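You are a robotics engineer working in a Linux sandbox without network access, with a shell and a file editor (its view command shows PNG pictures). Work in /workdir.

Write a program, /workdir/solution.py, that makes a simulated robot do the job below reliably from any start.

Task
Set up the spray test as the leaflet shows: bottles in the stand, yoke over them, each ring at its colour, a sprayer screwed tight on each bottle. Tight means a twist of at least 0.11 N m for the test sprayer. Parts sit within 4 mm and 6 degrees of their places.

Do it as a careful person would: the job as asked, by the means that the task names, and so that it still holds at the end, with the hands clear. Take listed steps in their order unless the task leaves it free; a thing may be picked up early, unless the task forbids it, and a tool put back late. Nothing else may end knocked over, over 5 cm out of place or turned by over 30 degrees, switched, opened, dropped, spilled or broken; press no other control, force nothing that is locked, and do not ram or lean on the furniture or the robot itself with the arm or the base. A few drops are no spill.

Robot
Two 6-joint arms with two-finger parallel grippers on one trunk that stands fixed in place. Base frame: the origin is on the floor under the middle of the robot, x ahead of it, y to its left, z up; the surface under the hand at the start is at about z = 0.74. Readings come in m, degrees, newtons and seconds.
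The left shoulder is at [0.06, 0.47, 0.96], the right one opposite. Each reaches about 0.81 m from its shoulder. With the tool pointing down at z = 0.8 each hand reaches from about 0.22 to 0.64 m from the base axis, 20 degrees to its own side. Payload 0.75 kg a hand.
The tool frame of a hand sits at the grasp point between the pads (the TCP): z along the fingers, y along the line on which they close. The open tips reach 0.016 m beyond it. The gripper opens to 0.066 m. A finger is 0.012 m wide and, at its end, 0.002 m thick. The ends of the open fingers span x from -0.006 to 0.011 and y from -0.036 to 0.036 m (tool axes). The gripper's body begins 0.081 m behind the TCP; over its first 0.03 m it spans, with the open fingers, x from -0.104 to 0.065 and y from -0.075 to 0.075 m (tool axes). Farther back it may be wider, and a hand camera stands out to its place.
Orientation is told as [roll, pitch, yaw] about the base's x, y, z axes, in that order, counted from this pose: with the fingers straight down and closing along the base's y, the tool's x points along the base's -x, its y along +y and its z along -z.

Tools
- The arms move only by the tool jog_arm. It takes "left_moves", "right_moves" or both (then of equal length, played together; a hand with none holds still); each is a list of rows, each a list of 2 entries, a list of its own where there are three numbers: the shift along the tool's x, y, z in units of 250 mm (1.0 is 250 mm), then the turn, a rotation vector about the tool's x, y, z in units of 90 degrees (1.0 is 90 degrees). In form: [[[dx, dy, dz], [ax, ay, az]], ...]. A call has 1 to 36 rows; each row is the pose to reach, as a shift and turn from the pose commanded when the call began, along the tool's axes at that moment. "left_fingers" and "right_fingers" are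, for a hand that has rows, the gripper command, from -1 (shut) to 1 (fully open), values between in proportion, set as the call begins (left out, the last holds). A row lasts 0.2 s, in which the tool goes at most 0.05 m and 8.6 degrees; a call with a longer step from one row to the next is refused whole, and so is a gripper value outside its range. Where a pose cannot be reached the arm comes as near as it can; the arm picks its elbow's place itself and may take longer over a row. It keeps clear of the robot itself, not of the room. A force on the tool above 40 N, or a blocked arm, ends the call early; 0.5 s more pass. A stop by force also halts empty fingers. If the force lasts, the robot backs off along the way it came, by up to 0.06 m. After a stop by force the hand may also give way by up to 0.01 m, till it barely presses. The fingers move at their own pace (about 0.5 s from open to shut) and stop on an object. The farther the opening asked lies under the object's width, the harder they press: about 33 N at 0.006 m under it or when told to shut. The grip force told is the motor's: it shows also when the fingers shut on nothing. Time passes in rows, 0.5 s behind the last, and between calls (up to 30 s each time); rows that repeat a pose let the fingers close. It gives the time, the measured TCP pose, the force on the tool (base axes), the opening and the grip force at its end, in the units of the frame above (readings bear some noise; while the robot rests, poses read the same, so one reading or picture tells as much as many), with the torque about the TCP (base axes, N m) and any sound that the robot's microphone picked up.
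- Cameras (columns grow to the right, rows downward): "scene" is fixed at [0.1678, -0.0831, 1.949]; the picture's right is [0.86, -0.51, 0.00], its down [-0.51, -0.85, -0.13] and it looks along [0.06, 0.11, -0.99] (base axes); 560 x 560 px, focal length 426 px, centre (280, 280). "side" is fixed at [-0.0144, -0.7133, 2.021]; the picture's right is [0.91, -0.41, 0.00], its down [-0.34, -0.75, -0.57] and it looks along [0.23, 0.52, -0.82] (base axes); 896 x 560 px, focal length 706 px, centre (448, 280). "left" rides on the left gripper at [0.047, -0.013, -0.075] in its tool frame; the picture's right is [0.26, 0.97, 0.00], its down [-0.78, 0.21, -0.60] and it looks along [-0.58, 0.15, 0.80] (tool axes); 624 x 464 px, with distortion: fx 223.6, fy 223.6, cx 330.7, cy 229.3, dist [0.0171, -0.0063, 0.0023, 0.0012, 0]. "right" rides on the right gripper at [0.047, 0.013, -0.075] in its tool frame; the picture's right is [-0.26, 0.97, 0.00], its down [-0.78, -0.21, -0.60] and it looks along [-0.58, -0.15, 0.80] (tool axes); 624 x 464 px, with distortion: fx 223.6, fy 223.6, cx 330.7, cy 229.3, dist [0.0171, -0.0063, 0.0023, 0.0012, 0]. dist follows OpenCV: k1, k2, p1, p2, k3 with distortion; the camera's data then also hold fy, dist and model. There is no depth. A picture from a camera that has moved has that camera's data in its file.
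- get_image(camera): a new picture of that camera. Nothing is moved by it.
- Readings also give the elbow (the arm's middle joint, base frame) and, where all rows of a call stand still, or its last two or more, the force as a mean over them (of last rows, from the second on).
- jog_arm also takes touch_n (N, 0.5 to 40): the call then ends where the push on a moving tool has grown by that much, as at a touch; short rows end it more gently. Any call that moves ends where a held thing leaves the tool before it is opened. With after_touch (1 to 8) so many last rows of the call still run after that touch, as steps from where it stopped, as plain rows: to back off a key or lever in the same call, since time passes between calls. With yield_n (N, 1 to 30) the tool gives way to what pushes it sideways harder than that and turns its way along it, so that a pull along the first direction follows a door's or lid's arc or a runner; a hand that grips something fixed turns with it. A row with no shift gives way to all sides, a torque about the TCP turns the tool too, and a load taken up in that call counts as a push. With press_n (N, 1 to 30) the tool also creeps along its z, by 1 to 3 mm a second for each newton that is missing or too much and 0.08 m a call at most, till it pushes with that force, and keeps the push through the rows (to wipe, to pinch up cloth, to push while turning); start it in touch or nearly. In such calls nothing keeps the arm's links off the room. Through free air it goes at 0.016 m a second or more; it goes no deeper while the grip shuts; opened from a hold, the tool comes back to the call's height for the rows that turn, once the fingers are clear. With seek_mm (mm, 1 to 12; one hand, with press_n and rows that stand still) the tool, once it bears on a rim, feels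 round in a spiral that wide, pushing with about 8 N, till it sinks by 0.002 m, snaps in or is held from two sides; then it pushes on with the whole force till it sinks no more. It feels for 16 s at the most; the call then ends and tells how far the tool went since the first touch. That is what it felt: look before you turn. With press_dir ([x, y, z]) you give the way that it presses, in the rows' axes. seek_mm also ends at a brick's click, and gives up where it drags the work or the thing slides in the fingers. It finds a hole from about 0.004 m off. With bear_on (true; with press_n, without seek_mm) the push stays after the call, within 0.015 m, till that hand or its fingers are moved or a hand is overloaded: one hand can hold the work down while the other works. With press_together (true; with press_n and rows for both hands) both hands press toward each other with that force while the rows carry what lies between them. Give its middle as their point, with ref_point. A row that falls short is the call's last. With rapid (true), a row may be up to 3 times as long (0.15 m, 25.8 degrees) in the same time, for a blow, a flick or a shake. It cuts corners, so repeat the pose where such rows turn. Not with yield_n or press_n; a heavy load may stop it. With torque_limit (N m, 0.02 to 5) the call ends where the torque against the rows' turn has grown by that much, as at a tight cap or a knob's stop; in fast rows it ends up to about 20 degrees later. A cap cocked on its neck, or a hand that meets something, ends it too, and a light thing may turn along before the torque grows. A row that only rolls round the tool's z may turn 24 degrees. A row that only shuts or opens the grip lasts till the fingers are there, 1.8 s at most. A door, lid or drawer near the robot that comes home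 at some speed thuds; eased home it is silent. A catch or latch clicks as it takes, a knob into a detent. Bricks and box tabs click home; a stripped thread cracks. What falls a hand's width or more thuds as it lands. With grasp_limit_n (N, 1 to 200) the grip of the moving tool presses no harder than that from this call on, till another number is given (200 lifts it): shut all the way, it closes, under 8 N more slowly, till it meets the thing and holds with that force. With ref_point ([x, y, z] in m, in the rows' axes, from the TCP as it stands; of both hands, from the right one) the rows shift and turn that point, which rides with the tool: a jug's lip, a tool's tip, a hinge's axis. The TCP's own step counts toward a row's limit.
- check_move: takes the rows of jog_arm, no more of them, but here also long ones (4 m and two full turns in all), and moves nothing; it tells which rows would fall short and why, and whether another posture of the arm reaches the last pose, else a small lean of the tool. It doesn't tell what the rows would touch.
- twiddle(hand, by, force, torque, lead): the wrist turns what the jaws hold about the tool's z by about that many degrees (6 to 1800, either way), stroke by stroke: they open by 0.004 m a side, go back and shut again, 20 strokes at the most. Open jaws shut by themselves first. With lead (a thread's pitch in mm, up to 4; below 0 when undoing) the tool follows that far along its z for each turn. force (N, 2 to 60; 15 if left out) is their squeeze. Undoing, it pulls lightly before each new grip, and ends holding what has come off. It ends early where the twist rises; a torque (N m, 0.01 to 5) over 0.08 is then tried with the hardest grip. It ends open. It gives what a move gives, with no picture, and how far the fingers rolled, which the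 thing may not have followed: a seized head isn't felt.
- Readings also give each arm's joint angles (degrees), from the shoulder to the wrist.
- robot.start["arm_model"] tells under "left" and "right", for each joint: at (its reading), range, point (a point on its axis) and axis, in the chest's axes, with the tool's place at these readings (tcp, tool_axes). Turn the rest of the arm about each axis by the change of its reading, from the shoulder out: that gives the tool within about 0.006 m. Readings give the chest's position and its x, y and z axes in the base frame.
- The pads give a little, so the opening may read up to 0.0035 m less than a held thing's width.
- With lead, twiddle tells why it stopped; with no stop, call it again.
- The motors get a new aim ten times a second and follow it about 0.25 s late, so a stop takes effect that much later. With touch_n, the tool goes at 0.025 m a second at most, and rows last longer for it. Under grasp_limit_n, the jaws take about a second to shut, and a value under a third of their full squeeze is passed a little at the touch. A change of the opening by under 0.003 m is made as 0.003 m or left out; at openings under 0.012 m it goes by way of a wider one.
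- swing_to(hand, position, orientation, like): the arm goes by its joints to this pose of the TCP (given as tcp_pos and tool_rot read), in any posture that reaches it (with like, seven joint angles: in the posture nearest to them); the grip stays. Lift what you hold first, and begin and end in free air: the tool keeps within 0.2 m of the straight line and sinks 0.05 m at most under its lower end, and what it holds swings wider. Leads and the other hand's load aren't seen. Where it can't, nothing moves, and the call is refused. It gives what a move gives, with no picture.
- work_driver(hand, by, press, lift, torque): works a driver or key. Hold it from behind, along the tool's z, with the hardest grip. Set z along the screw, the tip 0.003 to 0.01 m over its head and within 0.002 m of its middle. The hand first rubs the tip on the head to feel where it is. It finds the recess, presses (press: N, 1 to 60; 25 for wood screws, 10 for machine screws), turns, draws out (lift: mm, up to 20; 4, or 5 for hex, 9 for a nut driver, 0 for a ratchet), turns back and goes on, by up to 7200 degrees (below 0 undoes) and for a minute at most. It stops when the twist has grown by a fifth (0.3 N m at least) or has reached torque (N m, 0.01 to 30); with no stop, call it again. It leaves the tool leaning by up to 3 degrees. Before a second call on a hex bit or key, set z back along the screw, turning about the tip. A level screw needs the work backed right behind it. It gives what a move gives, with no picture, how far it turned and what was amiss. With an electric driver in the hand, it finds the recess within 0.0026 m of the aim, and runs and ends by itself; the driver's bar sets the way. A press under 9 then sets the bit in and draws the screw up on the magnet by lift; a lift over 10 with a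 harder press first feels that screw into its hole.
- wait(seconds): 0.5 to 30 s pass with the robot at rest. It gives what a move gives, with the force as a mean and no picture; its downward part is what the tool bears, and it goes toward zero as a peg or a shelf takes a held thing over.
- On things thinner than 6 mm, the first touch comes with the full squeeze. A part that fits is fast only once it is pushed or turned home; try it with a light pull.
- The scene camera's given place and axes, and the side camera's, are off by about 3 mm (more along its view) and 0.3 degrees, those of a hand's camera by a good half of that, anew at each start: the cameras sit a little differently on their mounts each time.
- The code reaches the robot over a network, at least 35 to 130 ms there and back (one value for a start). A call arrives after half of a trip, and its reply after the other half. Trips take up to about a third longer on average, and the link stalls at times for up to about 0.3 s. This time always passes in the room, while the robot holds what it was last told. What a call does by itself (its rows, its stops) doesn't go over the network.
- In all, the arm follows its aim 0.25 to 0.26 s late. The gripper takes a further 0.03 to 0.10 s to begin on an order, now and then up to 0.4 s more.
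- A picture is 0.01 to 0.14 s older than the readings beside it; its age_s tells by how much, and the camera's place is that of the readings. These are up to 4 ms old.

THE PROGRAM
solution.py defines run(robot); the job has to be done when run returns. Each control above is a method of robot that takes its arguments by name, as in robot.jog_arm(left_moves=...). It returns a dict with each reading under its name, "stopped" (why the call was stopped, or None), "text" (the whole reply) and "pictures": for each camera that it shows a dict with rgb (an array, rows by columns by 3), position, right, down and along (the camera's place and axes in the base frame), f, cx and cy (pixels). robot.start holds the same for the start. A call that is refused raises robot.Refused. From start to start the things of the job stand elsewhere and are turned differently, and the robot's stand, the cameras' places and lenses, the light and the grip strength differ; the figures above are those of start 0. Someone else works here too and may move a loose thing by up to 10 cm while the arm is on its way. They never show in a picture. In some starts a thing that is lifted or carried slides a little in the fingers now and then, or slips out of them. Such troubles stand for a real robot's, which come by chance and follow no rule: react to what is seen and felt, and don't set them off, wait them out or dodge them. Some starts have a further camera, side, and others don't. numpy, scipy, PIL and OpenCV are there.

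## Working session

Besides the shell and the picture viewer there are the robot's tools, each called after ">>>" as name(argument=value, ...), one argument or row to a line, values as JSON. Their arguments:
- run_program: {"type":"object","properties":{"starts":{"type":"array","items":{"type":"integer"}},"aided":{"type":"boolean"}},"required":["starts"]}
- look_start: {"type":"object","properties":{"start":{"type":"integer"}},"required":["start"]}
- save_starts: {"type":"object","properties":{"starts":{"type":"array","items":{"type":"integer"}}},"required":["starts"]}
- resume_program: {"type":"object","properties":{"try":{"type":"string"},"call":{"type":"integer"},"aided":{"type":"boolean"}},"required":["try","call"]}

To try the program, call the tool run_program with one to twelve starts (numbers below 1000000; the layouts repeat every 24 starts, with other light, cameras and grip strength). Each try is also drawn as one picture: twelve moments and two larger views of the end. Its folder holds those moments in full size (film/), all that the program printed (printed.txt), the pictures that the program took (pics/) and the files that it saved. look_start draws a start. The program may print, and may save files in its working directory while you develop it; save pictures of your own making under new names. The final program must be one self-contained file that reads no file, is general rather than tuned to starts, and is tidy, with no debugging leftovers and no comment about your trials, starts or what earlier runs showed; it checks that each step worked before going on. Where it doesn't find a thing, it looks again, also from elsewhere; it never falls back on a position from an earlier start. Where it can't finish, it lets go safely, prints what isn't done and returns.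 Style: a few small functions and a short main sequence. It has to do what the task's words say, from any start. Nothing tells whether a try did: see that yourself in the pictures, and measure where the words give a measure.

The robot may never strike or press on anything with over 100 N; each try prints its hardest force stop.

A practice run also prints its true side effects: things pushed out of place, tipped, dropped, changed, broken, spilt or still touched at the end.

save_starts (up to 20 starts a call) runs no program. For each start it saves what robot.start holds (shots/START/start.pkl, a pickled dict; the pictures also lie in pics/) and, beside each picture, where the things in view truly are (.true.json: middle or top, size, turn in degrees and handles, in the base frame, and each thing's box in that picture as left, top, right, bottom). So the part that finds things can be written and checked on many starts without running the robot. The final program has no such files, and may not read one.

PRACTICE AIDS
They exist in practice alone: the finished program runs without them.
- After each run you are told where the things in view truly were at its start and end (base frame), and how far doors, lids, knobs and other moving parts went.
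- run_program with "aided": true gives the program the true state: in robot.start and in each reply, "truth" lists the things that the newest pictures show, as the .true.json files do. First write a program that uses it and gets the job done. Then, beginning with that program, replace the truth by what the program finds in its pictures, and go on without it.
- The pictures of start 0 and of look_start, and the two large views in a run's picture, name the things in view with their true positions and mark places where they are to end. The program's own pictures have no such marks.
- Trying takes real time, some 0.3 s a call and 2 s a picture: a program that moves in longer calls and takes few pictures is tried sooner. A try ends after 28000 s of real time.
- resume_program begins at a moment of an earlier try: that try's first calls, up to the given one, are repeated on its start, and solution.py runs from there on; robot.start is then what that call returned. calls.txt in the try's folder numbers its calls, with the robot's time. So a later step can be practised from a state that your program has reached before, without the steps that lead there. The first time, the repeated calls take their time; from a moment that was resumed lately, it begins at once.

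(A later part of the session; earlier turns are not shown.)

```bash
cd /workdir; cat src/f_find.py src/g_plan.py
```

```text
from e_cell import *


# ---------------------------------------------------------------- finding the parts

SIDEWAYS = turn(0, np.pi / 2)
RESTS = {BOTTLE: [pose(), SIDEWAYS], SPRAYER: [pose(), SIDEWAYS, inv(SIDEWAYS)]}
SURE = 0.55  # share of a part's edges that has to be found


def anchors(cell, search, colour):
    """The points over the table that have this colour of the shape's in most views, with their scores."""
    found = [np.zeros((0, 3))]
    for view, (maps, _) in zip(search.views, search.maps):
        rays = view.rays(np.argwhere(maps[colour] > 0.4)[:, ::-1] * 2.0) @ view.pose[:3, :3].T
        rays = rays[rays[:, 2] < -0.1]
        rays, eye = rays / rays[:, 2:], view.pose[:3, 3]
        rays = rng.permutation(rays[cell.over_table(eye + rays * (TABLE + 0.03 - eye[2]), -0.04)])[:50]
        found.append((eye + rays[:, None] * (TABLE + np.arange(0.004, 0.19, 0.004) - eye[2])[:, None]).reshape(-1, 3))
    points = np.concatenate(found)
    points = points[cell.over_table(points, -0.02)]
    total, seen = search.votes(points, colour)
    score, best = total / (seen + 2), []
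    while len(best) < 12 and len(score) and score.max() > 0.2:
        best.append((score.max(), points[score.argmax()], colour))
        score[norm(points - best[-1][1], axis=1) < np.clip(0.5 * search.shape.radius, 0.02, 0.04)] = -1
    return best


def guesses(shape, anchor, colour, n, tilts):
    """Poses that bring some point of that colour to the anchor, tilted about so much from a way that the shape rests."""
    rests = np.array(RESTS.get(shape, [pose()]))
    M = turn(2, rng.uniform(-np.pi, np.pi, n)) @ rests[rng.integers(len(rests), size=n)]
    M = nudge(M, np.c_[np.zeros((n, 3)), rng.normal(size=(n, 3)) * rng.choice(tilts, (n, 1))])
    return pose(anchor) @ M @ pose(-rng.choice(shape.points[shape.colours == shape.palette[colour]], n))


def lowest(shape, poses):
    return (poses[..., 2, :3] @ shape.points[::7].T).min(-1) + poses[..., 2, 3]


def match_at(search, anchor, colour):
    """The best fit of a shape at an anchor. It is tried resting on the table, then at any height, then at any tilt."""
    shape, found = search.shape, []
    for n, tilts, steps in ((800, [0], spread((5, 5, 0), (0, 0, 8))), (800, [0], spread(5, (0, 0, 8))), (4000, [0.15, 0.5, 2], spread(5, 8))):
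        poses = guesses(shape, anchor, colour, n, tilts)
        if not steps[2]:
            poses[:, 2, 3] += TABLE - lowest(shape, poses)
        poses = poses[lowest(shape, poses) > TABLE - 0.008]
        if len(poses):
            found.append(search.best(search.climb(poses, steps, 3), FREE))
            if shape is BOTTLE:
                found.append(search.best(found[-1].pose @ turn(2, rad([-30, 30])), FREE))
        best = max(found, key=lambda thing: thing.share)
        if best.share > 0.66:
            break
    return best


def best_views(views, point, count):
    """The views that see a point nearest and from the most different directions."""
    views = [view for view in views if view.inside(view.pixels(view.local(point)), 20) and not view.hidden(point[None], [])[0]]
    sights, chosen = np.array([view.pose[:3, 3] - point for view in views]).reshape(-1, 3), []
    merit = np.array([view.f for view in views]) / norm(sights, axis=1).clip(0.25)
    for _ in range(min(count, len(views))):
        chosen.append(merit.argmax())
        merit *= norm(unit(sights) - unit(sights[chosen[-1]]), axis=1).clip(0, 0.6) + 1e-3
        merit[chosen] = -1
    return [views[k] for k in chosen]


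def discover(cell, part, barren):
    """Looks for a part all over the table in the present views. barren gathers the anchors that led to nothing."""
    shape, known = part.shape, cell.things()
    search = Search(shape, cell.views, known)
    keys = [k for k, colour in enumerate(shape.palette) if colour not in DULL] or [0]
    for _, anchor, colour in sorted((row for k in keys for row in anchors(cell, search, k)), key=lambda row: -row[0]):
        views = best_views(cell.views, anchor, 7)
        if len(barren) < 10 and len(views) > 1 and all(norm(anchor - point) > 0.012 for point in barren):
            near = Search(shape, views, known)
            thing = match_at(near, anchor, colour)
            agreement, seen = near.agreement(thing.pose)
            note(part.name, 'anchor', round(_, 2), anchor, 'share %.2f agreement %.2f views %.1f' % (thing.share, agreement, seen))
            if seen > 1.4 and agreement > 0.2 and thing.share > (0.4 if shape in RINGS.values() and agreement > 0.55 else SURE):
                part.pose, part.share = thing.pose, thing.share
                return refine(cell, part, views)
            barren.append(anchor)


def refine(cell, part, views):
    """Fits a part anew; one that lies about flat on the table is taken to do so exactly."""
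    others = cell.things([part])
    part.share = Fit(part, views, others, spread(4, 6), reaches=(2, 1.5, 1, 1)).share
    if part.shape in RINGS.values() and lean(part.pose) > np.pi / 2:
        part.pose = part.pose @ shift(z=0.01) @ turn(0, np.pi)
    if part.shape is not SPRAYER and lean(part.pose) < 0.004 / part.shape.radius and abs(part.pose[2, 3] - TABLE) < 0.004:
        part.pose = shift(*part.pose[:2, 3], TABLE) @ turn(2, heading(part.pose))
        part.share = Fit(part, views, others, STANDING, reaches=(1.5, 1)).share


def missing(cell):
    return [part for part in cell.parts if part.pose is None]


def discover_all(cell):
    barren = {}
    for part in missing(cell):
        discover(cell, part, barren.setdefault(part.shape, []))


def review(cell, views, parts):
    """Forgets the places of those parts that these views show not to be there. Gives those that they do show there."""
    there = []
    for part in [part for part in parts if part.pose is not None]:
        near = [view for view in best_views(views, part.middle(), 4) if norm(view.pose[:3, 3] - part.middle()) < 0.42]
        seen, others = Thing('', part.shape, part.pose), cell.things([part])
        fit = Fit(seen, near, others, spread(0.6, 1), pose(part.middle()), (1.5, 1))
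        if fit.count > 30:
            agreement, visible = Search(part.shape, near, others).agreement(part.pose)
            note('review', part.name, part.middle(), 'count %d share %.2f agreement %.2f visible %.2f' % (fit.count, fit.share, agreement, visible))
            if fit.share > 0.45:
                there.append(part)
            elif visible > 0.5 and (fit.share < 0.3 or agreement < 0):
                part.forget()
    return there


def list_parts():
    return ([Thing('yoke', YOKE)] + [Thing('bottle', BOTTLE) for _ in LANES] + [Thing('sprayer', SPRAYER) for _ in LANES]
            + [Thing(f'{colour} ring', shape) for colour, shape in RINGS.items()])
from f_find import *


# ---------------------------------------------------------------- ways to hold the parts, and their places

def around(tilts, n=24):
    """Tool poses at the origin that close across the z axis, from all sides and tilted by these degrees from it."""
    yaw, tilt = grid(np.arange(n) * 2 * np.pi / n, rad(tilts))
    return hand_pose((0, 0, 0), yaw, tilt)


def both(*angles):
    return np.r_[angles, np.negative(angles)]


class Grip:
    """Tool poses, in a shape's frame, that hold it where it is width wide; those that would brush it are left out."""

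    def __init__(self, shape, grasps, width, opening, cost=0.0, brush=0.0):
        self.shape, self.width, self.opening, self.cost, self.balls = shape, width, opening, cost, gripper_balls(opening)
        self.brush = brush
        self.grasps = self.clean(grasps.reshape(-1, 4, 4))

    def clean(self, grasps):
        centres = carry(grasps[:, None] @ shift(z=-np.array([0, 0.008, 0.02])), self.balls[:, :3])
        room = cKDTree(self.shape.points).query(centres, distance_upper_bound=0.03)[0] - self.balls[:, 3]
        return grasps[room.min((1, 2)) > -self.brush]

    def askew(self, room, part):
        """Grasps a little askew of the regular ones, bred for the most room around a part that is hard to get at."""
        grasps = self.grasps
        for _ in range(3):
            q = room.arm.solve(part.pose @ grasps[:, None] @ shift(z=np.array([0, -0.02, -0.045])))
            left = np.flatnonzero(~np.isnan(q).any((1, 2)))
            clear = room.clearance(q[left].reshape(-1, 6), self.balls).reshape(-1, 3).min(1)
            best = grasps[left[np.argsort(-clear)[:min(10, np.sum(clear > -0.025))]]]
            turns = nudge(shift(z=0.009), rng.normal(size=(len(best), 30, 6)).reshape(-1, 6) * spread(0, 4.5)) @ shift(z=-0.009)
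            grasps = np.r_[best, self.clean(np.repeat(best, 30, 0) @ turns)] if len(best) else best
            if not len(grasps):
                break
        return grasps

    def blindness(self, arm, grasp):
        """Cost of a grasp in which the hand's camera sees little of a sprayer's collar and tube."""
        M = inv(grasp @ arm.mount)
        fingers = [carry(inv(arm.mount) @ finger, FINGER.faces)[:, ::int(finger[1, 1])] for finger in finger_poses(self.width)]
        points = carry(M, SPRAYER.points[SPRAYER.points[:, 2] < 0.012][::4])
        seen = (cast(np.concatenate([carry(M, SPRAYER.faces), *fingers]), points) > 0.97) & (np.abs(points[:, 1]) < points[:, 2])
        return 10 * np.clip(1 - seen.mean() / 0.16, 0, 1) ** 2


def ring_grasps():
    M = around([0, *both(10, 20, 30), 38])
    return shift(z=0.0025 - 0.004 * M[:, 2, 2] + 0.0065 * np.abs(M[:, 2, 0])) @ M @ shift(-0.0025, 0, -0.011)


ABOUT_Z = SIDEWAYS @ around(np.arange(0, 360, 15), 2)
GRIPS = {BOTTLE: [Grip(BOTTLE, shift(z=0.1) @ around([0, *both(15, 30, 45, 60, 75, 90), 105]), 0.0265, 0.046),
                  Grip(BOTTLE, shift(z=0.052) @ around(both(30, 45, 60, 75, 90, 110), 4), 0.044, 0.06, 1.5)],
         YOKE: [Grip(YOKE, shift(z=0.033) @ around([0, *both(15, 30), 40, 50]), 0.02, 0.04)],
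         SPRAYER: [Grip(SPRAYER, shift(-0.004, 0, 0.048) @ around(np.arange(-120, 121, 15), 2), 0.027, 0.048),
                   Grip(SPRAYER, shift(z=0.005) @ around(both(60, 70, 80, 90, 100, 115, 130)) @ shift(z=-0.008), 0.0315, 0.04, 0.4, 0.002),
                   Grip(SPRAYER, shift(0.038, 0, 0.044) @ ABOUT_Z @ shift(z=-0.007), 0.018, 0.03, 0.8),
                   Grip(SPRAYER, shift(-0.023, 0, 0.044) @ ABOUT_Z @ shift(z=-0.007), 0.037, 0.047, 1.0, 0.001),
                   Grip(SPRAYER, shift(z=[-0.016, -0.04, -0.065, -0.087])[:, None] @ around(both(30, 50, 70, 90, 110, 130, 150), 12)
                        @ shift(z=-0.011), 0.0045, 0.02, 1.5)]}
GRIPS.update({shape: [Grip(shape, ring_grasps(), 0.037, 0.054)] for shape in RINGS.values()})


class Place:
    """Poses, any of which will do for a part. On its way down it is lined up at each of the heights above them but the last,
    where it is let go; below the height caught it cannot miss its place any more."""

    def __init__(self, poses, heights=(0.025, 0.002), caught=0.012, exact=False):
        self.poses, self.heights, self.caught, self.exact = poses.reshape(-1, 4, 4), heights, caught, exact

    def holds(self, part):
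        if part.pose is None:
            return False
        miss = gap(self.poses, part.pose)
        turned = lean(part.pose) if len(self.poses) > 4 else norm(miss[:, 3:], axis=1).min()
        return norm(miss[0, :2]) < 0.0035 and -0.007 < miss[0, 2] < 0.003 and turned < rad(5.5)


def seat(cell, shape, lane=None):
    """Where a part of this shape belongs."""
    M = cell.stand.pose @ shift(*np.divide(LANES.get(lane, (0, 0)), 1000))
    z, turns, *way = {BOTTLE: (0.01, 4, (0.032, 0.001), 0.014), YOKE: (0.0933, 1, (0.039, 0.001), 0.007),
                      SPRAYER: (0.116, 48, (0.113, 0.016, 0.0), 0.005)}.get(shape, (0.0993, 24, (0.032, 0.002), 0.018))
    return Place(M @ shift(z=z) @ turn(2, np.arange(turns) * 2 * np.pi / turns), *way, True)


def free_spots(cell, part, n=4000):
    """Poses in which the part would lie on the bare table some way from where it is, and a cost for how hemmed in it would be."""
    rests = [shift(z=0.017) @ M for M in RESTS[SPRAYER][1:]] if part.shape is SPRAYER else [pose()]
    x, y, yaw = rng.uniform((-0.18, -0.52, -np.pi), (0.17, 0.52, np.pi), (n, 3)).T
    M = cell.stand.pose @ shift(x, y) @ turn(2, yaw) @ np.array(rests)[rng.integers(len(rests), size=n)]
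    M = np.concatenate([part.spots, M[norm(carry(M, [part.shape.middle])[:, 0] - part.middle(), axis=1) > 0.04]])
    points = carry(M, thinned(part.shape))
    taken = np.ones((500, 750), np.uint8)
    taken[tuple((np.concatenate([thing.points()[:, :2] for thing in cell.things([part])]) * 500 + [0, 375]).clip(0, [499, 749]).astype(int).T)] = 0
    u, v = np.moveaxis((points[..., :2] * 500 + [0, 375]).clip(0, [499, 749]).astype(int), 2, 0)
    room = cv2.distanceTransform(taken, cv2.DIST_L2, 5)[u, v].min(1) / 500
    keep = (room > 0.014) & cell.over_table(points, 0.012).all(1)
    return M[keep], 0.02 / room[keep].clip(None, 0.08)


def lies_over(upper, points):
    """Whether some of a thing is right above the highest of these points."""
    above = upper.points()
    distance, k = cKDTree(points[:, :2]).query(above[:, :2], 10, distance_upper_bound=0.003)
    tops = np.r_[points[:, 2], -np.inf][k].max(1)
    return np.sum((distance[:, 0] < 0.002) & (above[:, 2] > tops + 0.002)) > 3


# ---------------------------------------------------------------- planning a move

BACK = shift(z=-np.array([0.012, 0.026, 0.045]))
FAIR = 6.0  # a move that costs more is weighed against a relay over the table
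HARD = 14.0  # one that costs more is better made easier by another move first


def strain(q):
    """Cost of a posture: near the joints' limits or with the forearm rolled far; infinite where there is none."""
    near = (1 - np.minimum(q - LIMITS[:, 0], LIMITS[:, 1] - q) / rad([10, 10, 18, 20, 18, 20])).clip(0)
    return np.nan_to_num((0.6 * near + 2.5 * near ** 6).sum(-1) + 0.15 * np.abs(q[..., 3]) + 0.05 * np.abs(q[..., 5]), nan=np.inf)


def posture_costs(arm, tools):
    return 0.35 * (np.pi - lean(tools)) + strain(arm.solve(tools))


def passage_costs(room, grip, tools, rise, least=0.0003):
    """What it costs to have the open hand in each of these poses, to come there and to rise from there."""
    ways = np.concatenate([tools[:, None], shift(z=[0.004, 0.3 * rise, rise]) @ tools[:, None], tools[:, None] @ BACK], 1)
    q = room.arm.solve(ways)
    costs, narrowest = 0.35 * (np.pi - lean(tools)) + strain(q).max(1), np.full(len(tools), 0.02)
    for k in range(q.shape[1]):
        left = np.flatnonzero(costs < np.inf)
        clear = room.clearance(q[left, k], grip.balls)
        costs[left[clear < least]] = np.inf
        narrowest[left] = np.minimum(narrowest[left], clear if k else 1)
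    return costs + 0.006 / (narrowest.clip(0) + 0.002)


def lift_height(room, part):
    """How far a part is best lifted straight up before it goes anywhere else."""
    heights = np.arange(0.02, 0.125, 0.01)
    free = room.distance(part.points() + heights[:, None, None] * Z).min(1)
    passable = np.minimum.accumulate(free) > min(free[0], 0.004) - 0.003
    return heights[np.where(passable, free.clip(0, 0.012) - 0.03 * heights, -1).argmax()]


class Move:
    """A way to take a part to a place with one arm."""

    def __init__(self, cost=np.inf, part=None, arm=None, grip=None, grasp=None, place=None):
        self.cost, self.part, self.arm, self.grip, self.grasp, self.place = cost, part, arm, grip, grasp, place


def cheapest(moves):
    return min(moves, key=lambda move: move.cost, default=Move())


class Planner:
    """Finds moves for one part among the other things as they stand, and any that are yet to come."""

    def __init__(self, cell, part, coming=()):
        self.cell, self.part = cell, part
        self.rooms = {arm: cell.room(arm, [part], True, coming) for arm in cell.arms}
        self.picks = [(arm, arm.hold, arm.grasp[None], np.zeros(1)) for arm in cell.arms if arm.load is part]
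        self.least = -0.001 if self.picks else 0.0015
        for askew in (False, True):
            if self.ease() > FAIR:
                self.find_picks(askew)
        self.covered = not any(arm.load for arm in cell.arms) and any(lies_over(other, part.points()) for other in cell.things([part, *cell.fixtures]))

    def ease(self):
        """The least cost of taking the part."""
        return min((costs.min() for *_, costs in self.picks), default=np.inf)

    def find_picks(self, askew):
        lift = lift_height(self.rooms[self.cell.arms[0]], self.part)
        for (arm, room), grip in itertools.product(self.rooms.items(), GRIPS[self.part.shape]):
            grasps = grip.askew(room, self.part) if askew else grip.grasps
            if len(grasps):
                tools = self.part.pose @ grasps
                costs = grip.cost + 1.5 * askew + passage_costs(room, grip, tools, lift) + self.cell.wariness(tools)
                self.picks += [(arm, grip, grasps[costs < np.inf], costs[costs < np.inf])] * bool(np.any(costs < np.inf))

    def pairs(self, arm, grip, grasps, place, base, most=150, variety=0.03):
        """Costs, added to base, of putting the part down with each grasp (rows) in each of the place's poses (columns).
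        Only the likeliest pairs are worked out; with more variety they are spread over more grasps."""
        tools = shift(z=place.heights[-1]) @ place.poses @ grasps[:, None]
        rough = base + posture_costs(arm, tools) + 0.5 * rng.random(tools.shape[:2])
        order = np.argsort((rough + variety * rough.argsort(1).argsort(1)).ravel())[:min(np.isfinite(rough).sum(), 6 * most)]
        costs = np.full(rough.shape, np.inf)
        for batch in np.array_split(order, len(order) // most + 1):
            if len(batch) and np.isfinite(costs).sum() < most // 4:
                chosen = tools.reshape(-1, 4, 4)[batch]
                costs.flat[batch] = passage_costs(self.rooms[arm], grip, chosen, place.heights[0], self.least) + self.cell.wariness(chosen)
        for k in np.flatnonzero(np.isfinite(costs).any(1) & (place.exact and grip.shape is SPRAYER)):
            costs[k] += grip.blindness(arm, grasps[k])
        return costs + base

    def direct(self, place, extra=0.0):
        """The cheapest move to a place; extra is a cost for each of its poses."""
        moves = []
        for arm, grip, grasps, costs in self.picks:
            way = travel(arm.solve(self.part.pose @ grasps)[:, None], arm.solve(place.poses @ grasps[:, None]))
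            total = self.pairs(arm, grip, grasps, place, costs[:, None] + 0.12 * np.nan_to_num(way, nan=5) + extra)
            i, j = np.unravel_index(total.argmin(), total.shape)
            moves.append(Move(total[i, j] + HARD * self.covered, self.part, arm, grip, grasps[i], Place(place.poses[j], place.heights, place.caught, place.exact)))
        return cheapest(moves)

    def exits(self, place, spots):
        """Grasps in which the part could be taken from such spots to its place, with their costs there."""
        for arm, grip in itertools.product(self.rooms, GRIPS[self.part.shape][:4]):
            grasps = grip.grasps[(lean(spots[:20, None] @ grip.grasps) > 2.2).any(0)]
            costs = self.pairs(arm, grip, grasps, place, grip.cost, 500, 1.0).min(1) if len(grasps) else np.zeros(0)
            if np.any(costs < np.inf):
                yield arm, grip, grasps[costs < np.inf], costs[costs < np.inf]

    def via(self, place, chance):
        """The best of a sample of moves to free spots; with more chance, less likely ones are sampled, too."""
        spots, hemmed = free_spots(self.cell, self.part)
        if not (self.picks and len(spots)):
            return Move()

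        def sample(options):
            for arm, grip, grasps, costs in options:
                k = np.argsort(costs + chance * rng.random(len(costs)))[:36]
                yield arm, grip, grasps[k], costs[k], costs[k, None] + posture_costs(arm, spots @ grasps[k, None])

        exits, onward = list(sample(self.exits(place, spots))), HARD + 4 * norm(spots[:, :3, 3] - place.poses[0, :3, 3], axis=1)
        rough = np.concatenate([row[4] for row in sample(self.picks)]).min(0) + np.concatenate([[onward], *(row[4] for row in exits)]).min(0)
        keep = np.argsort(rough + 2 * hemmed + chance * rng.random(len(rough)))[:140]
        spots, onward = spots[keep], onward[keep]
        for arm, grip, grasps, costs, estimates in exits:
            for k in np.argsort(estimates[:, keep], 0)[:5:2]:
                onward = np.minimum(onward, costs[k] + passage_costs(self.rooms[arm], grip, spots @ grasps[k], 0.03, 0.001))
        return self.direct(Place(spots), onward + hemmed[keep] + 1 + self.part.shunts)

    def relay(self, place):
        """The cheapest move to a free spot, if possible one from which the part can go on to its place."""
        move = Move()
        for chance in (1, 2, 3, 5):
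            if move.cost > HARD * (1 + self.covered):
                move = cheapest([move, self.via(place, chance)])
        if move.place:
            self.part.spots = move.place.poses
        return move
```

```bash
cd /workdir; cat src/h_move.py src/i_screw.py src/j_main.py
```

```text
from g_plan import *


# ---------------------------------------------------------------- keeping track of the parts

def rise(cell, arm):
    """Lifts the hand straight up, or back along the tool, as far as there is room."""
    if not arm.sure:
        arm.anchor()
    room, balls, tool = cell.room(arm), carried_balls(arm), arm.tool()
    steps = np.linspace(0, 0.1, 11)
    options = []
    for way in (shift(z=steps) @ tool, tool @ shift(z=-steps)):
        q = arm.solve(way)
        n = np.argmax(np.r_[np.isnan(q[:, 0]), True])
        clear = room.clearance(q[:n], balls) if n else np.zeros(1)
        options += [way[k] for k in range(1, n) if clear[1:k + 1].min() > min(clear[0], 0.003) - 0.002]
    if options:
        arm.line(max(options, key=lambda M: M[2, 3]))


def look_around(cell, point, count=3):
    """Pictures of a point from several sides, by the arm that is nearer to it."""
    return sweep(cell, cell.arms[int(point[1] < 0)], [point] * count, 0.2, 0.3)


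def recall(cell, part):
    """Looks for a part about where it was last seen."""
    views = best_views(cell.views, carry(part.last, part.shape.middle), 5)
    seen = Thing('', part.shape, part.last)
    fit = Fit(seen, views, cell.things(), spread(5, 8), pose(seen.middle()))
    note('recall', part.name, 'share %.2f count %d' % (fit.share, fit.count))
    if len(views) > 1 and fit.count > 60 and fit.share > 0.6:
        part.pose = seen.pose
        refine(cell, part, views)


def find_missing(cell):
    """Finds the parts whose places are unknown: first near where they were, then all over the table."""
    if not missing(cell):
        return
    for arm in cell.arms:
        if np.abs(arm.goal - PARKED).max() > 0.1:
            rise(cell, arm)
        if arm.width < OPEN - 0.004:
            arm.grip(OPEN)
    cell.cover(TABLE + 0.12)
    for round_ in range(4):
        if round_ == 0:
            for part in [part for part in missing(cell) if part.last is not None]:
                look_around(cell, np.r_[part.last[:2, 3], TABLE + 0.04])
        else:
            for arm in cell.arms:
                sweep(cell, arm, table_spots(cell, arm))
        cell.overview()
        for part in missing(cell):
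            if part.last is not None:
                recall(cell, part)
        discover_all(cell)
        if not missing(cell):
            break
    cell.unseen = []


def survey(cell):
    """Finds the fixtures, learns the arms' errors and finds the parts."""
    cell.cover(0.925)
    find_fixtures(cell)
    cell.cover(0.925)
    for arm in cell.arms:
        calibrate(cell, arm)
        sweep(cell, arm, table_spots(cell, arm))
    cell.overview()
    cell.parts = list_parts()
    discover_all(cell)
    for arm in 2 * cell.arms:
        adjust(cell, arm, [view for view in cell.views if view.camera is arm], False)
    for part in cell.parts:
        if part.pose is not None:
            refine(cell, part, best_views(cell.views, part.middle(), 7))
    cell.unseen = []


def locate(cell, part, view, slack=0.004):
    """Fits a part to a near view; forgets its place where it is not to be seen within slack of there."""
    tries = [Thing('', part.shape, part.pose) for _ in range(2)]
    for seen, doubt, reaches in zip(tries, (1.5, 500 * slack), ((3, 2, 1.5, 1.5), (7, 5, 3, 2, 1.5, 1.5))):
        seen.share = Fit(seen, [view], cell.things([part]), spread(doubt, doubt), pose(part.middle()), reaches).share
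    seen = tries[int(tries[1].share > tries[0].share + 0.03)]
    note('locate', part.name, 'share %.2f %.2f' % (tries[0].share, tries[1].share), (seen.middle() - part.middle()) * 1000, deg(gap(part.pose, seen.pose)[3:]))
    show('locate', view, [seen], cell.things([part]))
    if seen.share < 0.45 or norm(seen.middle() - part.middle()) > slack:
        part.forget()
        cell.views = [view]
        raise Setback(f'the {part.name} is not where it should be')
    part.pose = seen.pose


def drift(cell, view, things):
    """By how much these things seem shifted in a view: what the arm is still off in that posture."""
    prior = np.eye(3) / 0.0015 ** 2
    normal, pull = prior.copy(), np.zeros(3)
    for thing in things:
        seen = Thing('', thing.shape, thing.pose)
        fit = Fit(seen, [view], cell.things([thing]), spread(1.5, 0.001), reaches=(4, 3, 2, 1.5))
        note('   drift', thing.name, 'share %.2f count %d' % (fit.share, fit.count), (seen.middle() - thing.middle()) * 1000)
        if fit.share > 0.4:
            normal += fit.information[:3, :3]
            pull += (fit.information[:3, :3] + prior) @ (seen.middle() - thing.middle())
    return np.linalg.solve(normal, pull)


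def inspect(cell, arm):
    """Finds how the load sits in the hand; a bottle gives a little in the grip. Gives the view."""
    view, part, tool = cell.picture(arm), arm.load, arm.tool()
    squeeze = np.clip(1 - (arm.hold.width - arm.width) / 0.044, 0.9, 1) if part.shape is BOTTLE else 1
    expected = tool @ np.diag([1, squeeze, 1, 1]) @ inv(tool) @ part.pose
    seen, others, doubt = Thing('', part.shape, expected), cell.things([part]), spread((4, 0.7, 4), (3, 10, 5))
    seen.share = Fit(seen, [view], others, doubt, tool, (8, 6, 4, 3, 2, 1.5, 1.5)).share
    if seen.share < 0.6:
        search = OutlineSearch(part.shape, [view], others, expected)
        poses = tool @ nudge(pose(), rng.normal(size=(3000, 6)) * spread((6, 1, 6), (8, 25, 14))) @ inv(tool) @ expected
        seen = max(seen, search.best(search.climb(poses, spread(2, 4)), doubt, tool), key=lambda thing: thing.share)
    slid = gap(pose(), inv(tool) @ seen.pose @ inv(expected) @ tool)
    note('inspect', part.name, 'share %.2f width %.1f' % (seen.share, arm.width * 1000), 'slid', slid[:3] * 1000, deg(slid[3:]))
    show('inspect', view, [seen], others)
    if seen.share < 0.4:
        raise Setback(f'the {part.name} is not to be seen in the hand')
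    part.pose = seen.pose @ inv(expected) @ part.pose
    arm.grasp = inv(part.pose) @ tool
    return view


# ---------------------------------------------------------------- moving the parts

def fetch(cell, move):
    """Takes the part and lifts it."""
    arm, part = move.arm, move.part
    if not arm.sure:
        arm.anchor()
    if abs(arm.width - move.grip.opening) > 0.003:
        arm.grip(move.grip.opening)
    cell.go(arm, arm.solve(part.pose @ move.grasp @ BACK[-1]))
    locate(cell, part, cell.picture(arm))
    arm.line(part.pose @ move.grasp @ BACK[1], 0.01)
    lift, cell.views = lift_height(cell.room(arm, [part]), part), []
    arm.origin = Place(part.pose, (lift, 0.001))
    part.forget()
    if arm.feel(part.last @ move.grasp):
        raise Setback(f'the fingers do not get around the {part.name}')
    arm.grip(0)
    note('shut', round(arm.width * 1000, 1), 'lift', lift)
    if not max(move.grip.width - 0.006, 0.0012) < arm.width < move.grip.width + 0.004:
        raise Setback(f'the fingers did not shut on the {part.name}')
    arm.load, arm.hold, arm.grasp = part, move.grip, inv(part.last) @ arm.tool()
    arm.line(shift(z=lift) @ arm.tool(), 0.01)
    inspect(cell, arm)


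def line_up(cell, arm, target, height):
    """Brings the load exactly over its target, by a picture of both. Gives the tool pose in which it would be at the target."""
    view, centre = inspect(cell, arm), cell.stand.middle()
    guides = [thing for thing in cell.things([arm.load]) if thing is cell.stand
              or max(norm(thing.middle()[:2] - target[:2, 3]), norm((thing.middle() - centre)[:2])) < 0.085]
    aim = pose(drift(cell, view, guides)) @ target
    note('offset', (aim - target)[:3, 3] * 1000, 'to mend', gap(arm.load.pose, shift(z=height) @ aim)[:3] * 1000, deg(gap(arm.load.pose, aim)[3:]))
    arm.line(shift(z=height) @ aim @ arm.grasp)
    return aim @ arm.grasp


def work_in(arm, tool, tries):
    """Lowers the tool to a pose. Where the load lands on a rim, it is raised a little and tried again slightly to one side."""
    arm.feel(tool, 0.022)
    for k in range(tries):
        short = gap(tool, arm.tool())[2]
        if short < 0.005:
            return
        note('   peck', k, 'short %.1f' % (short * 1000))
        aside = turn(2, 2.4 * k)[:3, 0] * (0.0009 + 0.0002 * k)
        arm.goal = arm.q
        arm.line(pose(aside + (short + 0.004) * Z) @ tool, 0.007, 0.0)
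        arm.feel(pose(aside) @ tool)


def lower(cell, arm, place):
    """Brings the load over its place and lowers it. Tells whether it got there; if not, it is over the place again."""
    target, heights = place.poses[0], place.heights
    above = arm.solve(shift(z=heights[0] + np.array([0.02, 0.01, 0])) @ target @ arm.grasp)
    cell.go(arm, above[np.argmax(~np.isnan(above[:, 0]))])
    arm.line(shift(z=heights[0]) @ target @ arm.grasp)
    k = 0
    for _ in range(len(heights) + 1):
        tool = line_up(cell, arm, target, heights[k])
        last = k == len(heights) - 2
        work_in(arm, shift(z=heights[k + 1]) @ tool, 6 if last and place.exact else 0)
        if last:
            inspect(cell, arm)
        miss = gap(target, arm.load.pose)
        note('lowered', k, miss[:3] * 1000, deg(miss[3:]))
        if last and miss[2] < place.caught and norm(miss[3:5]) < rad(15):
            return True
        if not last and miss[2] < heights[k + 1] + 0.007:
            k += 1
        else:
            arm.goal = arm.q
            arm.line(shift(z=max(heights[k] - miss[2], 0)) @ arm.tool(), 0.01)
    arm.line(shift(z=heights[0] - heights[k]) @ arm.tool(), 0.01)
    return False


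def release(cell, arm, place):
    """Lets go, draws the hand back and checks that the part stands where it was put."""
    part, opening = arm.load, arm.hold.opening
    arm.load, cell.views = None, []
    part.pose = place.poses[0]
    arm.grip(opening)
    arm.line(arm.tool() @ BACK[-1], 0.008)
    locate(cell, part, cell.picture(arm), 0.004 if place.exact else 0.01)
    if place.exact:
        part.pose = place.poses[0] @ turn(2, heading(inv(place.poses[0]) @ part.pose))
    else:
        part.shunts += 1


def deliver(cell, arm, goal, due):
    """Puts the load at its goal, if that is due and the way it is held allows it; else on a free spot, or back where it was."""
    for attempt in range(4):
        planner = Planner(cell, arm.load)
        move = planner.direct(goal) if due and attempt < 2 else Move()
        if move.cost > FAIR:
            move = cheapest([move, planner.relay(goal)])
        place = arm.origin if move.cost == np.inf or attempt == 3 else move.place
        note('deliver', 'goal' if place.exact else 'back' if place is arm.origin else 'spot', 'cost %.1f' % move.cost, place.poses[0, :3, 3])
        try:
            if lower(cell, arm, place):
                break
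        except Setback as trouble:
            note('setback', trouble)
            if not still_holds(cell, arm):
                raise
        cell.mishaps = np.r_[cell.mishaps, place.poses @ arm.grasp]
    else:
        raise Setback(f'the {arm.load.name} cannot be put down')
    release(cell, arm, place)


def still_holds(cell, arm):
    """Whether the load is still between the fingers; if not, its place counts as unknown."""
    if not arm.sure:
        arm.anchor()
    if arm.load and arm.width < 0.0012:
        arm.load.forget()
        arm.load, cell.views = None, []
    return arm.load is not None
from h_move import *


# ---------------------------------------------------------------- screwing a sprayer tight

CRANK_STEP, LIFT_OFF = rad(5), 0.04


def crank_plan(cell, sprayer):
    """An arm, and tool poses in which its shut fingers come down beside the nozzle and then push it round clockwise.
    Also gives the number of steps that they begin behind it."""
    balls, options = gripper_balls(0.001), []
    hands = (around([0, 8, 16, 24, 30, 36, 42, 48], 24)[:, None] @ turn(2, rad([0, 90, 180, 270]))).reshape(-1, 4, 4)
    hands = hands @ shift(z=0.012 / -hands[:, 2, 2] - 0.016)
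    angles = heading(sprayer.pose) - CRANK_STEP * np.arange(-36, 112)
    circle = shift(*sprayer.pose[:2, 3], TABLE + 0.164) @ shift(0.039 * np.cos(angles), 0.039 * np.sin(angles))
    for arm in cell.arms:
        tools = circle[:73:6] @ hands[:, None]
        q = arm.solve(np.concatenate([tools, shift(z=LIFT_OFF) @ tools], 1))
        costs = 1.5 * (np.pi - lean(hands)) + strain(q).max(1)
        costs[np.abs(q[:, 1:13] - q[:, :12]).max((1, 2)) > 0.6] = np.inf
        options += [(costs[k], arm, hands[k], q[k]) for k in np.flatnonzero(costs < np.inf)]
    rooms = {arm: (cell.room(arm, [sprayer], True), cell.room(arm, alone=True)) for arm in cell.arms}
    for _, arm, hand, q in sorted(options, key=lambda option: option[0]):
        if rooms[arm][0].clearance(q, balls).min() > 0.002:
            for behind in (11, 15, 20, 26, 36):
                tools = circle[36 - behind:] @ hand
                ways = arm.solve(shift(z=np.linspace(0, LIFT_OFF, 4)) @ tools[0])
                if not np.isnan(ways).any() and not np.isnan(arm.solve(tools)).any() and rooms[arm][1].clearance(ways, balls).min() > 0.002:
                    return arm, tools, behind
    raise Setback('no hand can turn the sprayer')


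def crank(arm, tools, free):
    """Goes through the poses till the sprayer holds the fingers back; the first free ones in longer strides.
    Gives the last pose's index and whether it was held back."""
    k = 0
    while k < len(tools) - 4:
        stride = 5 if k < free else 2
        arm.follow(arm.solve(tools[k + 1:k + 1 + stride]), 0.008, 0.0)
        k += stride
        way = unit(tools[k + 1, :3, 3] - tools[k - 1, :3, 3])
        lag, push = -arm.miss()[:3] @ way, -arm.force @ way
        note('   crank', k, 'lag %.1f push %.1f z %.1f' % (lag * 1000, push, arm.miss()[2] * 1000), arm.force)
        if lag > 0.012 or (lag > 0.007 and push > 12):
            return k, True
    return k, False


def tighten(cell, sprayer):
    """Turns a seated sprayer till it resists, and checks by a picture that it was the sprayer's thread that did."""
    arm, tools, behind = crank_plan(cell, sprayer)
    note('crank', arm.side, 'tilt %.0f' % (180 - deg(lean(tools[0]))), 'yaw', deg(heading(sprayer.pose)))
    cell.go(arm, arm.solve(shift(z=LIFT_OFF) @ tools[0]))
    arm.grip(0)
    cell.views = []
    if arm.feel(tools[0]):
        sprayer.forget()
        raise Setback('the fingers do not get beside the nozzle')
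    free, sprayer.turned = behind + (-6 if sprayer.turned else 74), True
    before = sprayer.pose
    sprayer.forget()
    k, held = crank(arm, tools, free)
    arm.follow(arm.solve(tools[k - 1:max(k - 7, 0):-1]), 0.008, 0.0)
    arm.line(shift(z=LIFT_OFF) @ arm.tool(arm.goal), 0.01)
    arm.grip(OPEN)
    view = cell.picture(arm)
    gone = CRANK_STEP * (k - behind)
    search = OutlineSearch(SPRAYER, [view], cell.things(), before @ turn(2, -gone))
    poses = shift(*before[:2, 3], TABLE + 0.113) @ turn(2, rad(np.arange(0, 360, 3)))
    seen = search.best(search.climb(poses, spread(1, (1, 1, 3)), 3), spread(2, (2, 2, 10)))
    turned = gone + wrap(heading(before) - heading(seen.pose) - gone)
    note('cranked', k - behind, held, 'share %.2f turned %.0f lean %.1f' % (seen.share, deg(turned), deg(lean(seen.pose))), (seen.pose[:3, 3] - before[:3, 3]) * 1000)
    show('cranked', view, [seen], cell.things())
    if seen.share < 0.4:
        raise Setback('the sprayer is not to be seen after turning it')
    sprayer.pose = seen.pose
    sprayer.tight = held and abs(gone - turned) < rad(40)
    if not sprayer.tight:
        raise Setback('the sprayer has not come tight')
from i_screw import *


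# ---------------------------------------------------------------- the job

STEPS = ([(BOTTLE, lane) for lane in ('red', 'blue', 'yellow', 'green')] + [(YOKE, None)]
         + [(shape, lane) for lane, shape in RINGS.items()] + [(SPRAYER, lane) for lane in LANES])


def seated(cell, shape, lane):
    """The part that sits at this step's place, if any."""
    place = seat(cell, shape, lane)
    return next((part for part in cell.parts if part.shape is shape and place.holds(part)), None)


def open_steps(cell):
    return [(shape, lane) for shape, lane in STEPS for part in [seated(cell, shape, lane)]
            if part is None or (shape is SPRAYER and not part.tight)]


def loose_parts(cell):
    placed = [seated(cell, *step) for step in STEPS]
    return [part for part in cell.parts if part.pose is not None and part not in placed]


def goal_of(cell, part):
    """The place that a part of this kind goes to next."""
    return seat(cell, *next(step for step in [*open_steps(cell), *STEPS] if step[0] is part.shape))


def nearest_first(parts, points, within):
    tree = cKDTree(points)
    distances = np.array([tree.query(part.points())[0].min() for part in parts])
    return [parts[k] for k in np.argsort(distances) if distances[k] < within]


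def shut_in(cell):
    """The parts beside the stand that could hardly be taken any more once it is full."""
    coming = [Thing('', shape, M) for shape, lane in STEPS for M in seat(cell, shape, lane).poses[::12]]
    near = nearest_first([part for part in loose_parts(cell) if part.shape not in (BOTTLE, YOKE)], cell.stand.points(), 0.05)
    return [part for part in near if not part.shunts and Planner(cell, part, coming).ease() > max(4.5, Planner(cell, part).ease() + 1.5)]


def in_the_way(cell, shape, place, move):
    """The loose parts that are better put aside before this move to the place, the most pressing first."""
    others = [part for part in loose_parts(cell) if part is not move.part]
    path = carry(shift(z=np.arange(0, place.heights[0], 0.005)) @ place.poses[0], shape.points).reshape(-1, 3)
    found = nearest_first(others, path, 0.005) + ([] if seated(cell, YOKE, None) else shut_in(cell))
    if move.cost > HARD:
        for part in [part for part in loose_parts(cell) if part.shape is shape]:
            found += nearest_first([other for other in others if other is not part], part.points(), 0.045)
        found += nearest_first(others, path, 0.1)
    return found


def next_move(cell, shape, place):
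    """The move that takes a part of this shape to the place or nearer to it, or else one that makes room for that."""
    planners = [Planner(cell, part) for part in loose_parts(cell) if part.shape is shape]
    move = cheapest(planner.direct(place) for planner in planners)
    if move.cost > FAIR:
        move = cheapest([move, *(planner.relay(place) for planner in planners)])
    queue = list(dict.fromkeys(in_the_way(cell, shape, place, move)))
    for other in queue:
        planner = Planner(cell, other)
        aside = Move() if planner.covered or other.shunts > 3 else planner.relay(goal_of(cell, other))
        if aside.cost < np.inf:
            return aside, False
        queue += [part for part in nearest_first(loose_parts(cell), other.points(), 0.03) if part not in [*queue, move.part]]
    if move.cost == np.inf:
        raise Setback('no hand can take the part')
    return move, True


def work(cell, shape, lane):
    """Does one move toward a step of the job."""
    part = seated(cell, shape, lane)
    if part:
        return tighten(cell, part)
    move, due = next_move(cell, shape, seat(cell, shape, lane))
    note('=== move', move.part.name, lane if due else 'ASIDE', move.arm.side, 'grip', GRIPS[move.part.shape].index(move.grip), 'cost %.1f' % move.cost,
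         'tilt %.0f/%.0f' % (180 - deg(lean(move.part.pose @ move.grasp)), 180 - deg(lean(move.place.poses[0] @ move.grasp))), move.part.middle(), move.place.poses[0, :3, 3])
    goal = goal_of(cell, move.part)
    cell.mishaps = np.r_[cell.mishaps, [move.part.pose @ move.grasp]]
    try:
        fetch(cell, move)
    except Setback:
        if not still_holds(cell, move.arm):
            raise
    deliver(cell, move.arm, goal, due)


def free_hands(cell):
    """After a setback: lets go of whatever is between the fingers."""
    for arm in cell.arms:
        if still_holds(cell, arm):
            arm.load.forget()
            arm.load, cell.views = None, []
        if arm.width < 0.04:
            arm.grip(arm.width + 0.014)


def run(robot):
    cell = Cell(robot)
    survey(cell)
    do_job(cell)


def do_job(cell):
    setbacks = 0
    judge(cell)
    while open_steps(cell) and setbacks < 6:
        try:
            find_missing(cell)
            if open_steps(cell):
                work(cell, *open_steps(cell)[0])
            judge(cell)
        except Setback as trouble:
            note('SETBACK', trouble)
            setbacks += 1
            judge(cell)
            free_hands(cell)
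    cell.overview()
    judge(cell, True)
    print('open steps', [lane for shape, lane in open_steps(cell)], 'setbacks', setbacks)
```

```bash
cd /workdir; cat solution.py; cat dev/hooks.py; cat dev/sim.py; cat tmp/p5.py
```

```text
import sys; sys.path[:0]=['/workdir/src','/workdir/dev']
import hooks, j_main
def run(robot):
    j_main.run(hooks.install(robot))
"""development hooks: note / show / judge, and a recording robot"""
import sys,builtins,time,pickle,os; sys.path[:0]=['/workdir/src','/workdir/dev']
import numpy as np
from rec import Rec
import viz
from viz import overlay,label
from PIL import Image
from a_core import *
class Watch(Rec):
    def __init__(s,robot): s.truth={}; s.clock=0; super().__init__(robot)
    def put(s,name,kw,r):
        super().put(name,kw,r); s.clock=r.get('clock',s.clock)
        if name!='get_image' and name!='start':
            for l in r['text'].split('\n'):
                if any(w in l for w in('sound','hear','thud','click','crack','left the','slip')) and 'sound' in l.lower() or r['stopped'] and 'stop' in l.lower(): note('   !! call',s.n,l[:200])
            if r['stopped']: note('   !! call',s.n,'stopped',r['stopped'])
        if r.get('truth'): s.truth=r['truth']
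def install(robot):
    log=open('log.txt','w'); os.makedirs('shown',exist_ok=True); n=[0]; holder=[]
    def note(*a):
        w=holder[0] if holder else None
        print('[%4d %4.0f]'%((w.n,w.clock) if w else (0,0)),*a,file=log,flush=True)
    def show(tag,view,things,others):
        n[0]+=1; im=label(overlay(view,things,[o for o in others if o.pose is not None],crop=1,zoom=1),'%d %s call %d'%(n[0],tag,holder[0].n))
        Image.fromarray(im).save('shown/%03d.jpg'%n[0],quality=90)
    def judge(cell,final=False):
        pickle.dump(dict(errors=[a.errors for a in cell.arms],fixed=cell.fixed,tints=cell.tints,fixtures=[f.pose for f in cell.fixtures],bias=[a.bias for a in cell.arms],
            parts=[(p.name,p.pose,p.last,p.turned,p.tight) for p in cell.parts]),open('state_%04d.pkl'%holder[0].n,'wb'))
        if final: note('cpu',time.process_time())
    builtins.note,builtins.show,builtins.judge=note,show,judge
    holder.append(Watch(robot)); return holder[0]
"""planning-only simulation: ideal arm, perfect sight with a little noise"""
import sys,builtins,time; sys.path[:0]=['/workdir/src','/workdir/dev']
from data import *
builtins.show=lambda *a:None; builtins.judge=lambda *a:None
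import d_arm,h_move,i_screw,j_main,g_plan
from j_main import *
d_arm.friction_band=lambda q:(np.zeros(6),np.zeros(6))
noise=np.random.default_rng(5)
def jiggle(M,c,mm,dg): return nudge(pose(c),noise.normal(size=6)*spread(mm,dg))@pose(-c)@M
def locate(cell,part,view,slack=0): part.pose=jiggle(part.pose,part.middle(),(.6,.6,.3),.4)
def inspect(cell,arm):
    arm.load.pose=jiggle(arm.load.pose,arm.tool()[:3,3],.5,.7); arm.grasp=inv(arm.load.pose)@arm.tool()
def find_missing(cell):
    for p in missing(cell): p.pose=p.last
def tighten(cell,s):
    arm,tools,b=crank_plan(cell,s); cell.go(arm,arm.solve(shift(z=.04)@tools[0])); arm.grip(0); arm.feel(tools[0]); k,_=crank(arm,tools[:b+95],b+74)
    arm.follow(arm.solve(tools[k-1:max(k-7,0):-1]),0.008,0.0); arm.line(shift(z=.04)@arm.tool(arm.goal)); arm.grip(OPEN); s.pose=s.pose@turn(2,rad(-452)); s.tight=True; builtins.note('cranked',arm.side,180-deg(lean(tools[0])))
h_move.locate=locate; h_move.inspect=inspect; h_move.drift=lambda *a:np.zeros(3); j_main.find_missing=find_missing; j_main.tighten=tighten
def setup(s):
    cell,truth=load(s,views=False); cell.parts=list_parts(); cell.unseen=[]
    for p,(n,M) in zip(cell.parts,pickle.load(open(f'/workdir/tmp/parts{s}.pkl','rb'))): p.pose=M
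    r=cell.robot; cell.picture=lambda c:None
    for a in cell.arms: a.robot=r; r.q[a.side]=PARKED.copy(); a.read(r.reply()); a.goal=a.q; a.aim=a.nominal(a.q); a.sure=True
    st={'w':0}; f0=h_move.fetch
    def fetch(cell,move):
        st['w']=move.grip.width-.001
        try: f0(cell,move)
        finally: st['w']=0
    j_main.fetch=fetch
    r.fingers=lambda h,w:r.w.__setitem__(h,max(w,st['w']))
    return cell
def play(s,verbose=False,cell=None):
    cell=cell or setup(s); out=[]
    def note(*a):
        t=' '.join(map(str,a))
        if verbose and not t.startswith('  '): print(t)
        if t.startswith('=== move'):
            if len(out)>90: raise SystemExit
            out.append(' %s%s%s%s:%s'%('!' if a[2]=='ASIDE' else '',a[1][0].upper() if 'ring' not in a[1] else a[1][0],a[3][0],a[5] or '',a[6][5:]))
        if t.startswith('deliver') and a[1]!='goal': out.append('~' if a[1]=='spot' else '<')
        if t.lower().startswith('setback'): out.append(' [%s]'%t)
        if t.startswith('cranked'): out.append('@%s%.0f'%(a[1][0],a[2]))
    builtins.note=note; t=time.time(); pr=builtins.print
    try: j_main.print=lambda *a:None; do_job(cell)
    except SystemExit: out.append(' LOOP')
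    print(s,'FAIL' if open_steps(cell) else 'ok','%.0fs calls %d'%(time.time()-t,cell.robot.calls),''.join(out),flush=True); return cell
if __name__=='__main__':
    for s in sys.argv[1:]: play(int(s.rstrip('v')),s.endswith('v'))
import sys; sys.path[:0]=['/workdir/src','/workdir/dev']
from sim import *
for s in map(int,sys.argv[1:]):
    cell=setup(s); cell.parts=[]; print(s,cell.stand.pose[:2,3])
    for shape,lane in STEPS:
        P=seat(cell,shape,lane).poses; t=Thing('',shape,P[0]); cell.parts.append(t)
        if shape is SPRAYER:
            out=[]
            for M in P[::6]:
                t.pose=M
                try: a,T,b=crank_plan(cell,t); out.append('%s%.0f/%d'%(a.side[0],180-deg(lean(T[0])),b))
                except Setback: out.append('--')
            print('  ',lane,' '.join(out)); t.pose=P[noise.integers(48)]
```

```bash
cd /workdir; ls tmp | head -100; ls start0/pics; cat shots/0/pics/*scene*.true.json | head -120
```

```text
a.png
b.png
c1.py
c2.py
c3.py
cal33.pkl
cal57.pkl
cal81.pkl
cal9.pkl
calonly.pkl
h1.py
h2.py
h3.py
h4.py
held.pkl
held_bottle_1.pkl
held_bottle_6.pkl
ids.pkl
m.png
o1
o2
p1.py
p1a.txt
p1b.txt
p2.png
p2.py
p3.py
p4.py
p5.py
parts0.pkl
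parts1.pkl
parts10.pkl
parts11.pkl
parts12.pkl
parts13.pkl
parts14.pkl
parts15.pkl
parts16.pkl
parts17.pkl
parts18.pkl
parts19.pkl
parts2.pkl
parts20.pkl
parts21.pkl
parts22.pkl
parts23.pkl
parts3.pkl
parts4.pkl
parts5.pkl
parts6.pkl
parts7.pkl
parts8.pkl
parts9.pkl
s1.py
s2.py
sa.txt
sb.txt
sc0.png
sc1.png
side0.png
sighta.pkl
sightb.pkl
t1.py
t2.py
t3.py
t4.py
t5.py
t6.py
t7.py
t8.py
t9.py
000_left.json
000_left.png
000_right.json
000_right.png
000_scene.json
000_scene.png
000_side.json
000_side.png
{"time_s": 0.0, "things": [{"name": "neck yoke", "centre": [0.543, 0.369, 0.76], "size": [0.224, 0.164, 0.04], "yaw": -83.0, "tilt": 0, "foot_top_z": [0.74, 0.78], "box": [266, 95, 356, 183]}, {"name": "square test bottle", "centre": [0.407, 0.558, 0.797], "size": [0.044, 0.044, 0.114], "yaw": 69.0, "tilt": 0, "foot_top_z": [0.74, 0.854], "box": [229, 84, 248, 117]}, {"name": "blue lane ring", "centre": [0.262, -0.268, 0.745], "size": [0.037, 0.037, 0.01], "yaw": 11.0, "tilt": 0, "foot_top_z": [0.74, 0.75], "box": [338, 367, 352, 381]}, {"name": "square test bottle", "centre": [0.396, 0.468, 0.797], "size": [0.044, 0.044, 0.114], "yaw": -125.0, "tilt": 0, "foot_top_z": [0.74, 0.854], "box": [242, 113, 259, 125]}, {"name": "red lane ring", "centre": [0.254, -0.092, 0.745], "size": [0.037, 0.037, 0.01], "yaw": -78.0, "tilt": 0, "foot_top_z": [0.74, 0.75], "box": [303, 315, 316, 328]}, {"name": "square test bottle", "centre": [0.292, 0.379, 0.797], "size": [0.044, 0.044, 0.114], "yaw": 176.0, "tilt": 0, "foot_top_z": [0.74, 0.854], "box": [225, 167, 246, 186]}, {"name": "green lane ring", "centre": [0.279, -0.402, 0.745], "size": [0.037, 0.037, 0.01], "yaw": -151.0, "tilt": 0, "foot_top_z": [0.74, 0.75], "box": [378, 408, 384, 421]}, {"name": "square test bottle", "centre": [0.315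, 0.261, 0.797], "size": [0.044, 0.044, 0.114], "yaw": -98.0, "tilt": 0, "foot_top_z": [0.74, 0.854], "box": [254, 190, 273, 215]}, {"name": "yellow lane ring", "centre": [0.247, -0.189, 0.745], "size": [0.037, 0.037, 0.01], "yaw": -94.0, "tilt": 0, "foot_top_z": [0.74, 0.75], "box": [319, 346, 332, 359]}, {"name": "test sprayer", "centre": [0.31, -0.095, 0.757], "size": [0.032, 0.076, 0.16], "yaw": 37.0, "tilt": 89, "foot_top_z": [0.733, 0.78], "box": [301, 293, 353, 322]}, {"name": "test sprayer", "centre": [0.357, -0.133, 0.775], "size": [0.032, 0.076, 0.16], "yaw": -119.0, "tilt": 107, "foot_top_z": [0.731, 0.819], "box": [324, 291, 352, 321]}, {"name": "test sprayer", "centre": [0.413, -0.253, 0.837], "size": [0.032, 0.076, 0.16], "yaw": -90.0, "tilt": 0, "foot_top_z": [0.757, 0.917], "box": [387, 330, 420, 353]}, {"name": "test sprayer", "centre": [0.294, -0.303, 0.757], "size": [0.032, 0.076, 0.16], "yaw": 28.0, "tilt": 92, "foot_top_z": [0.738, 0.776], "box": [345, 361, 391, 404]}, {"name": "leaflet", "centre": [0.653, 0.016, 0.873], "size": [0.42, 0.193, 0.265], "yaw": -87.0, "tilt": 0, "foot_top_z": [0.74, 1.005], "box": [339, 104, 515, 296]}]}
```

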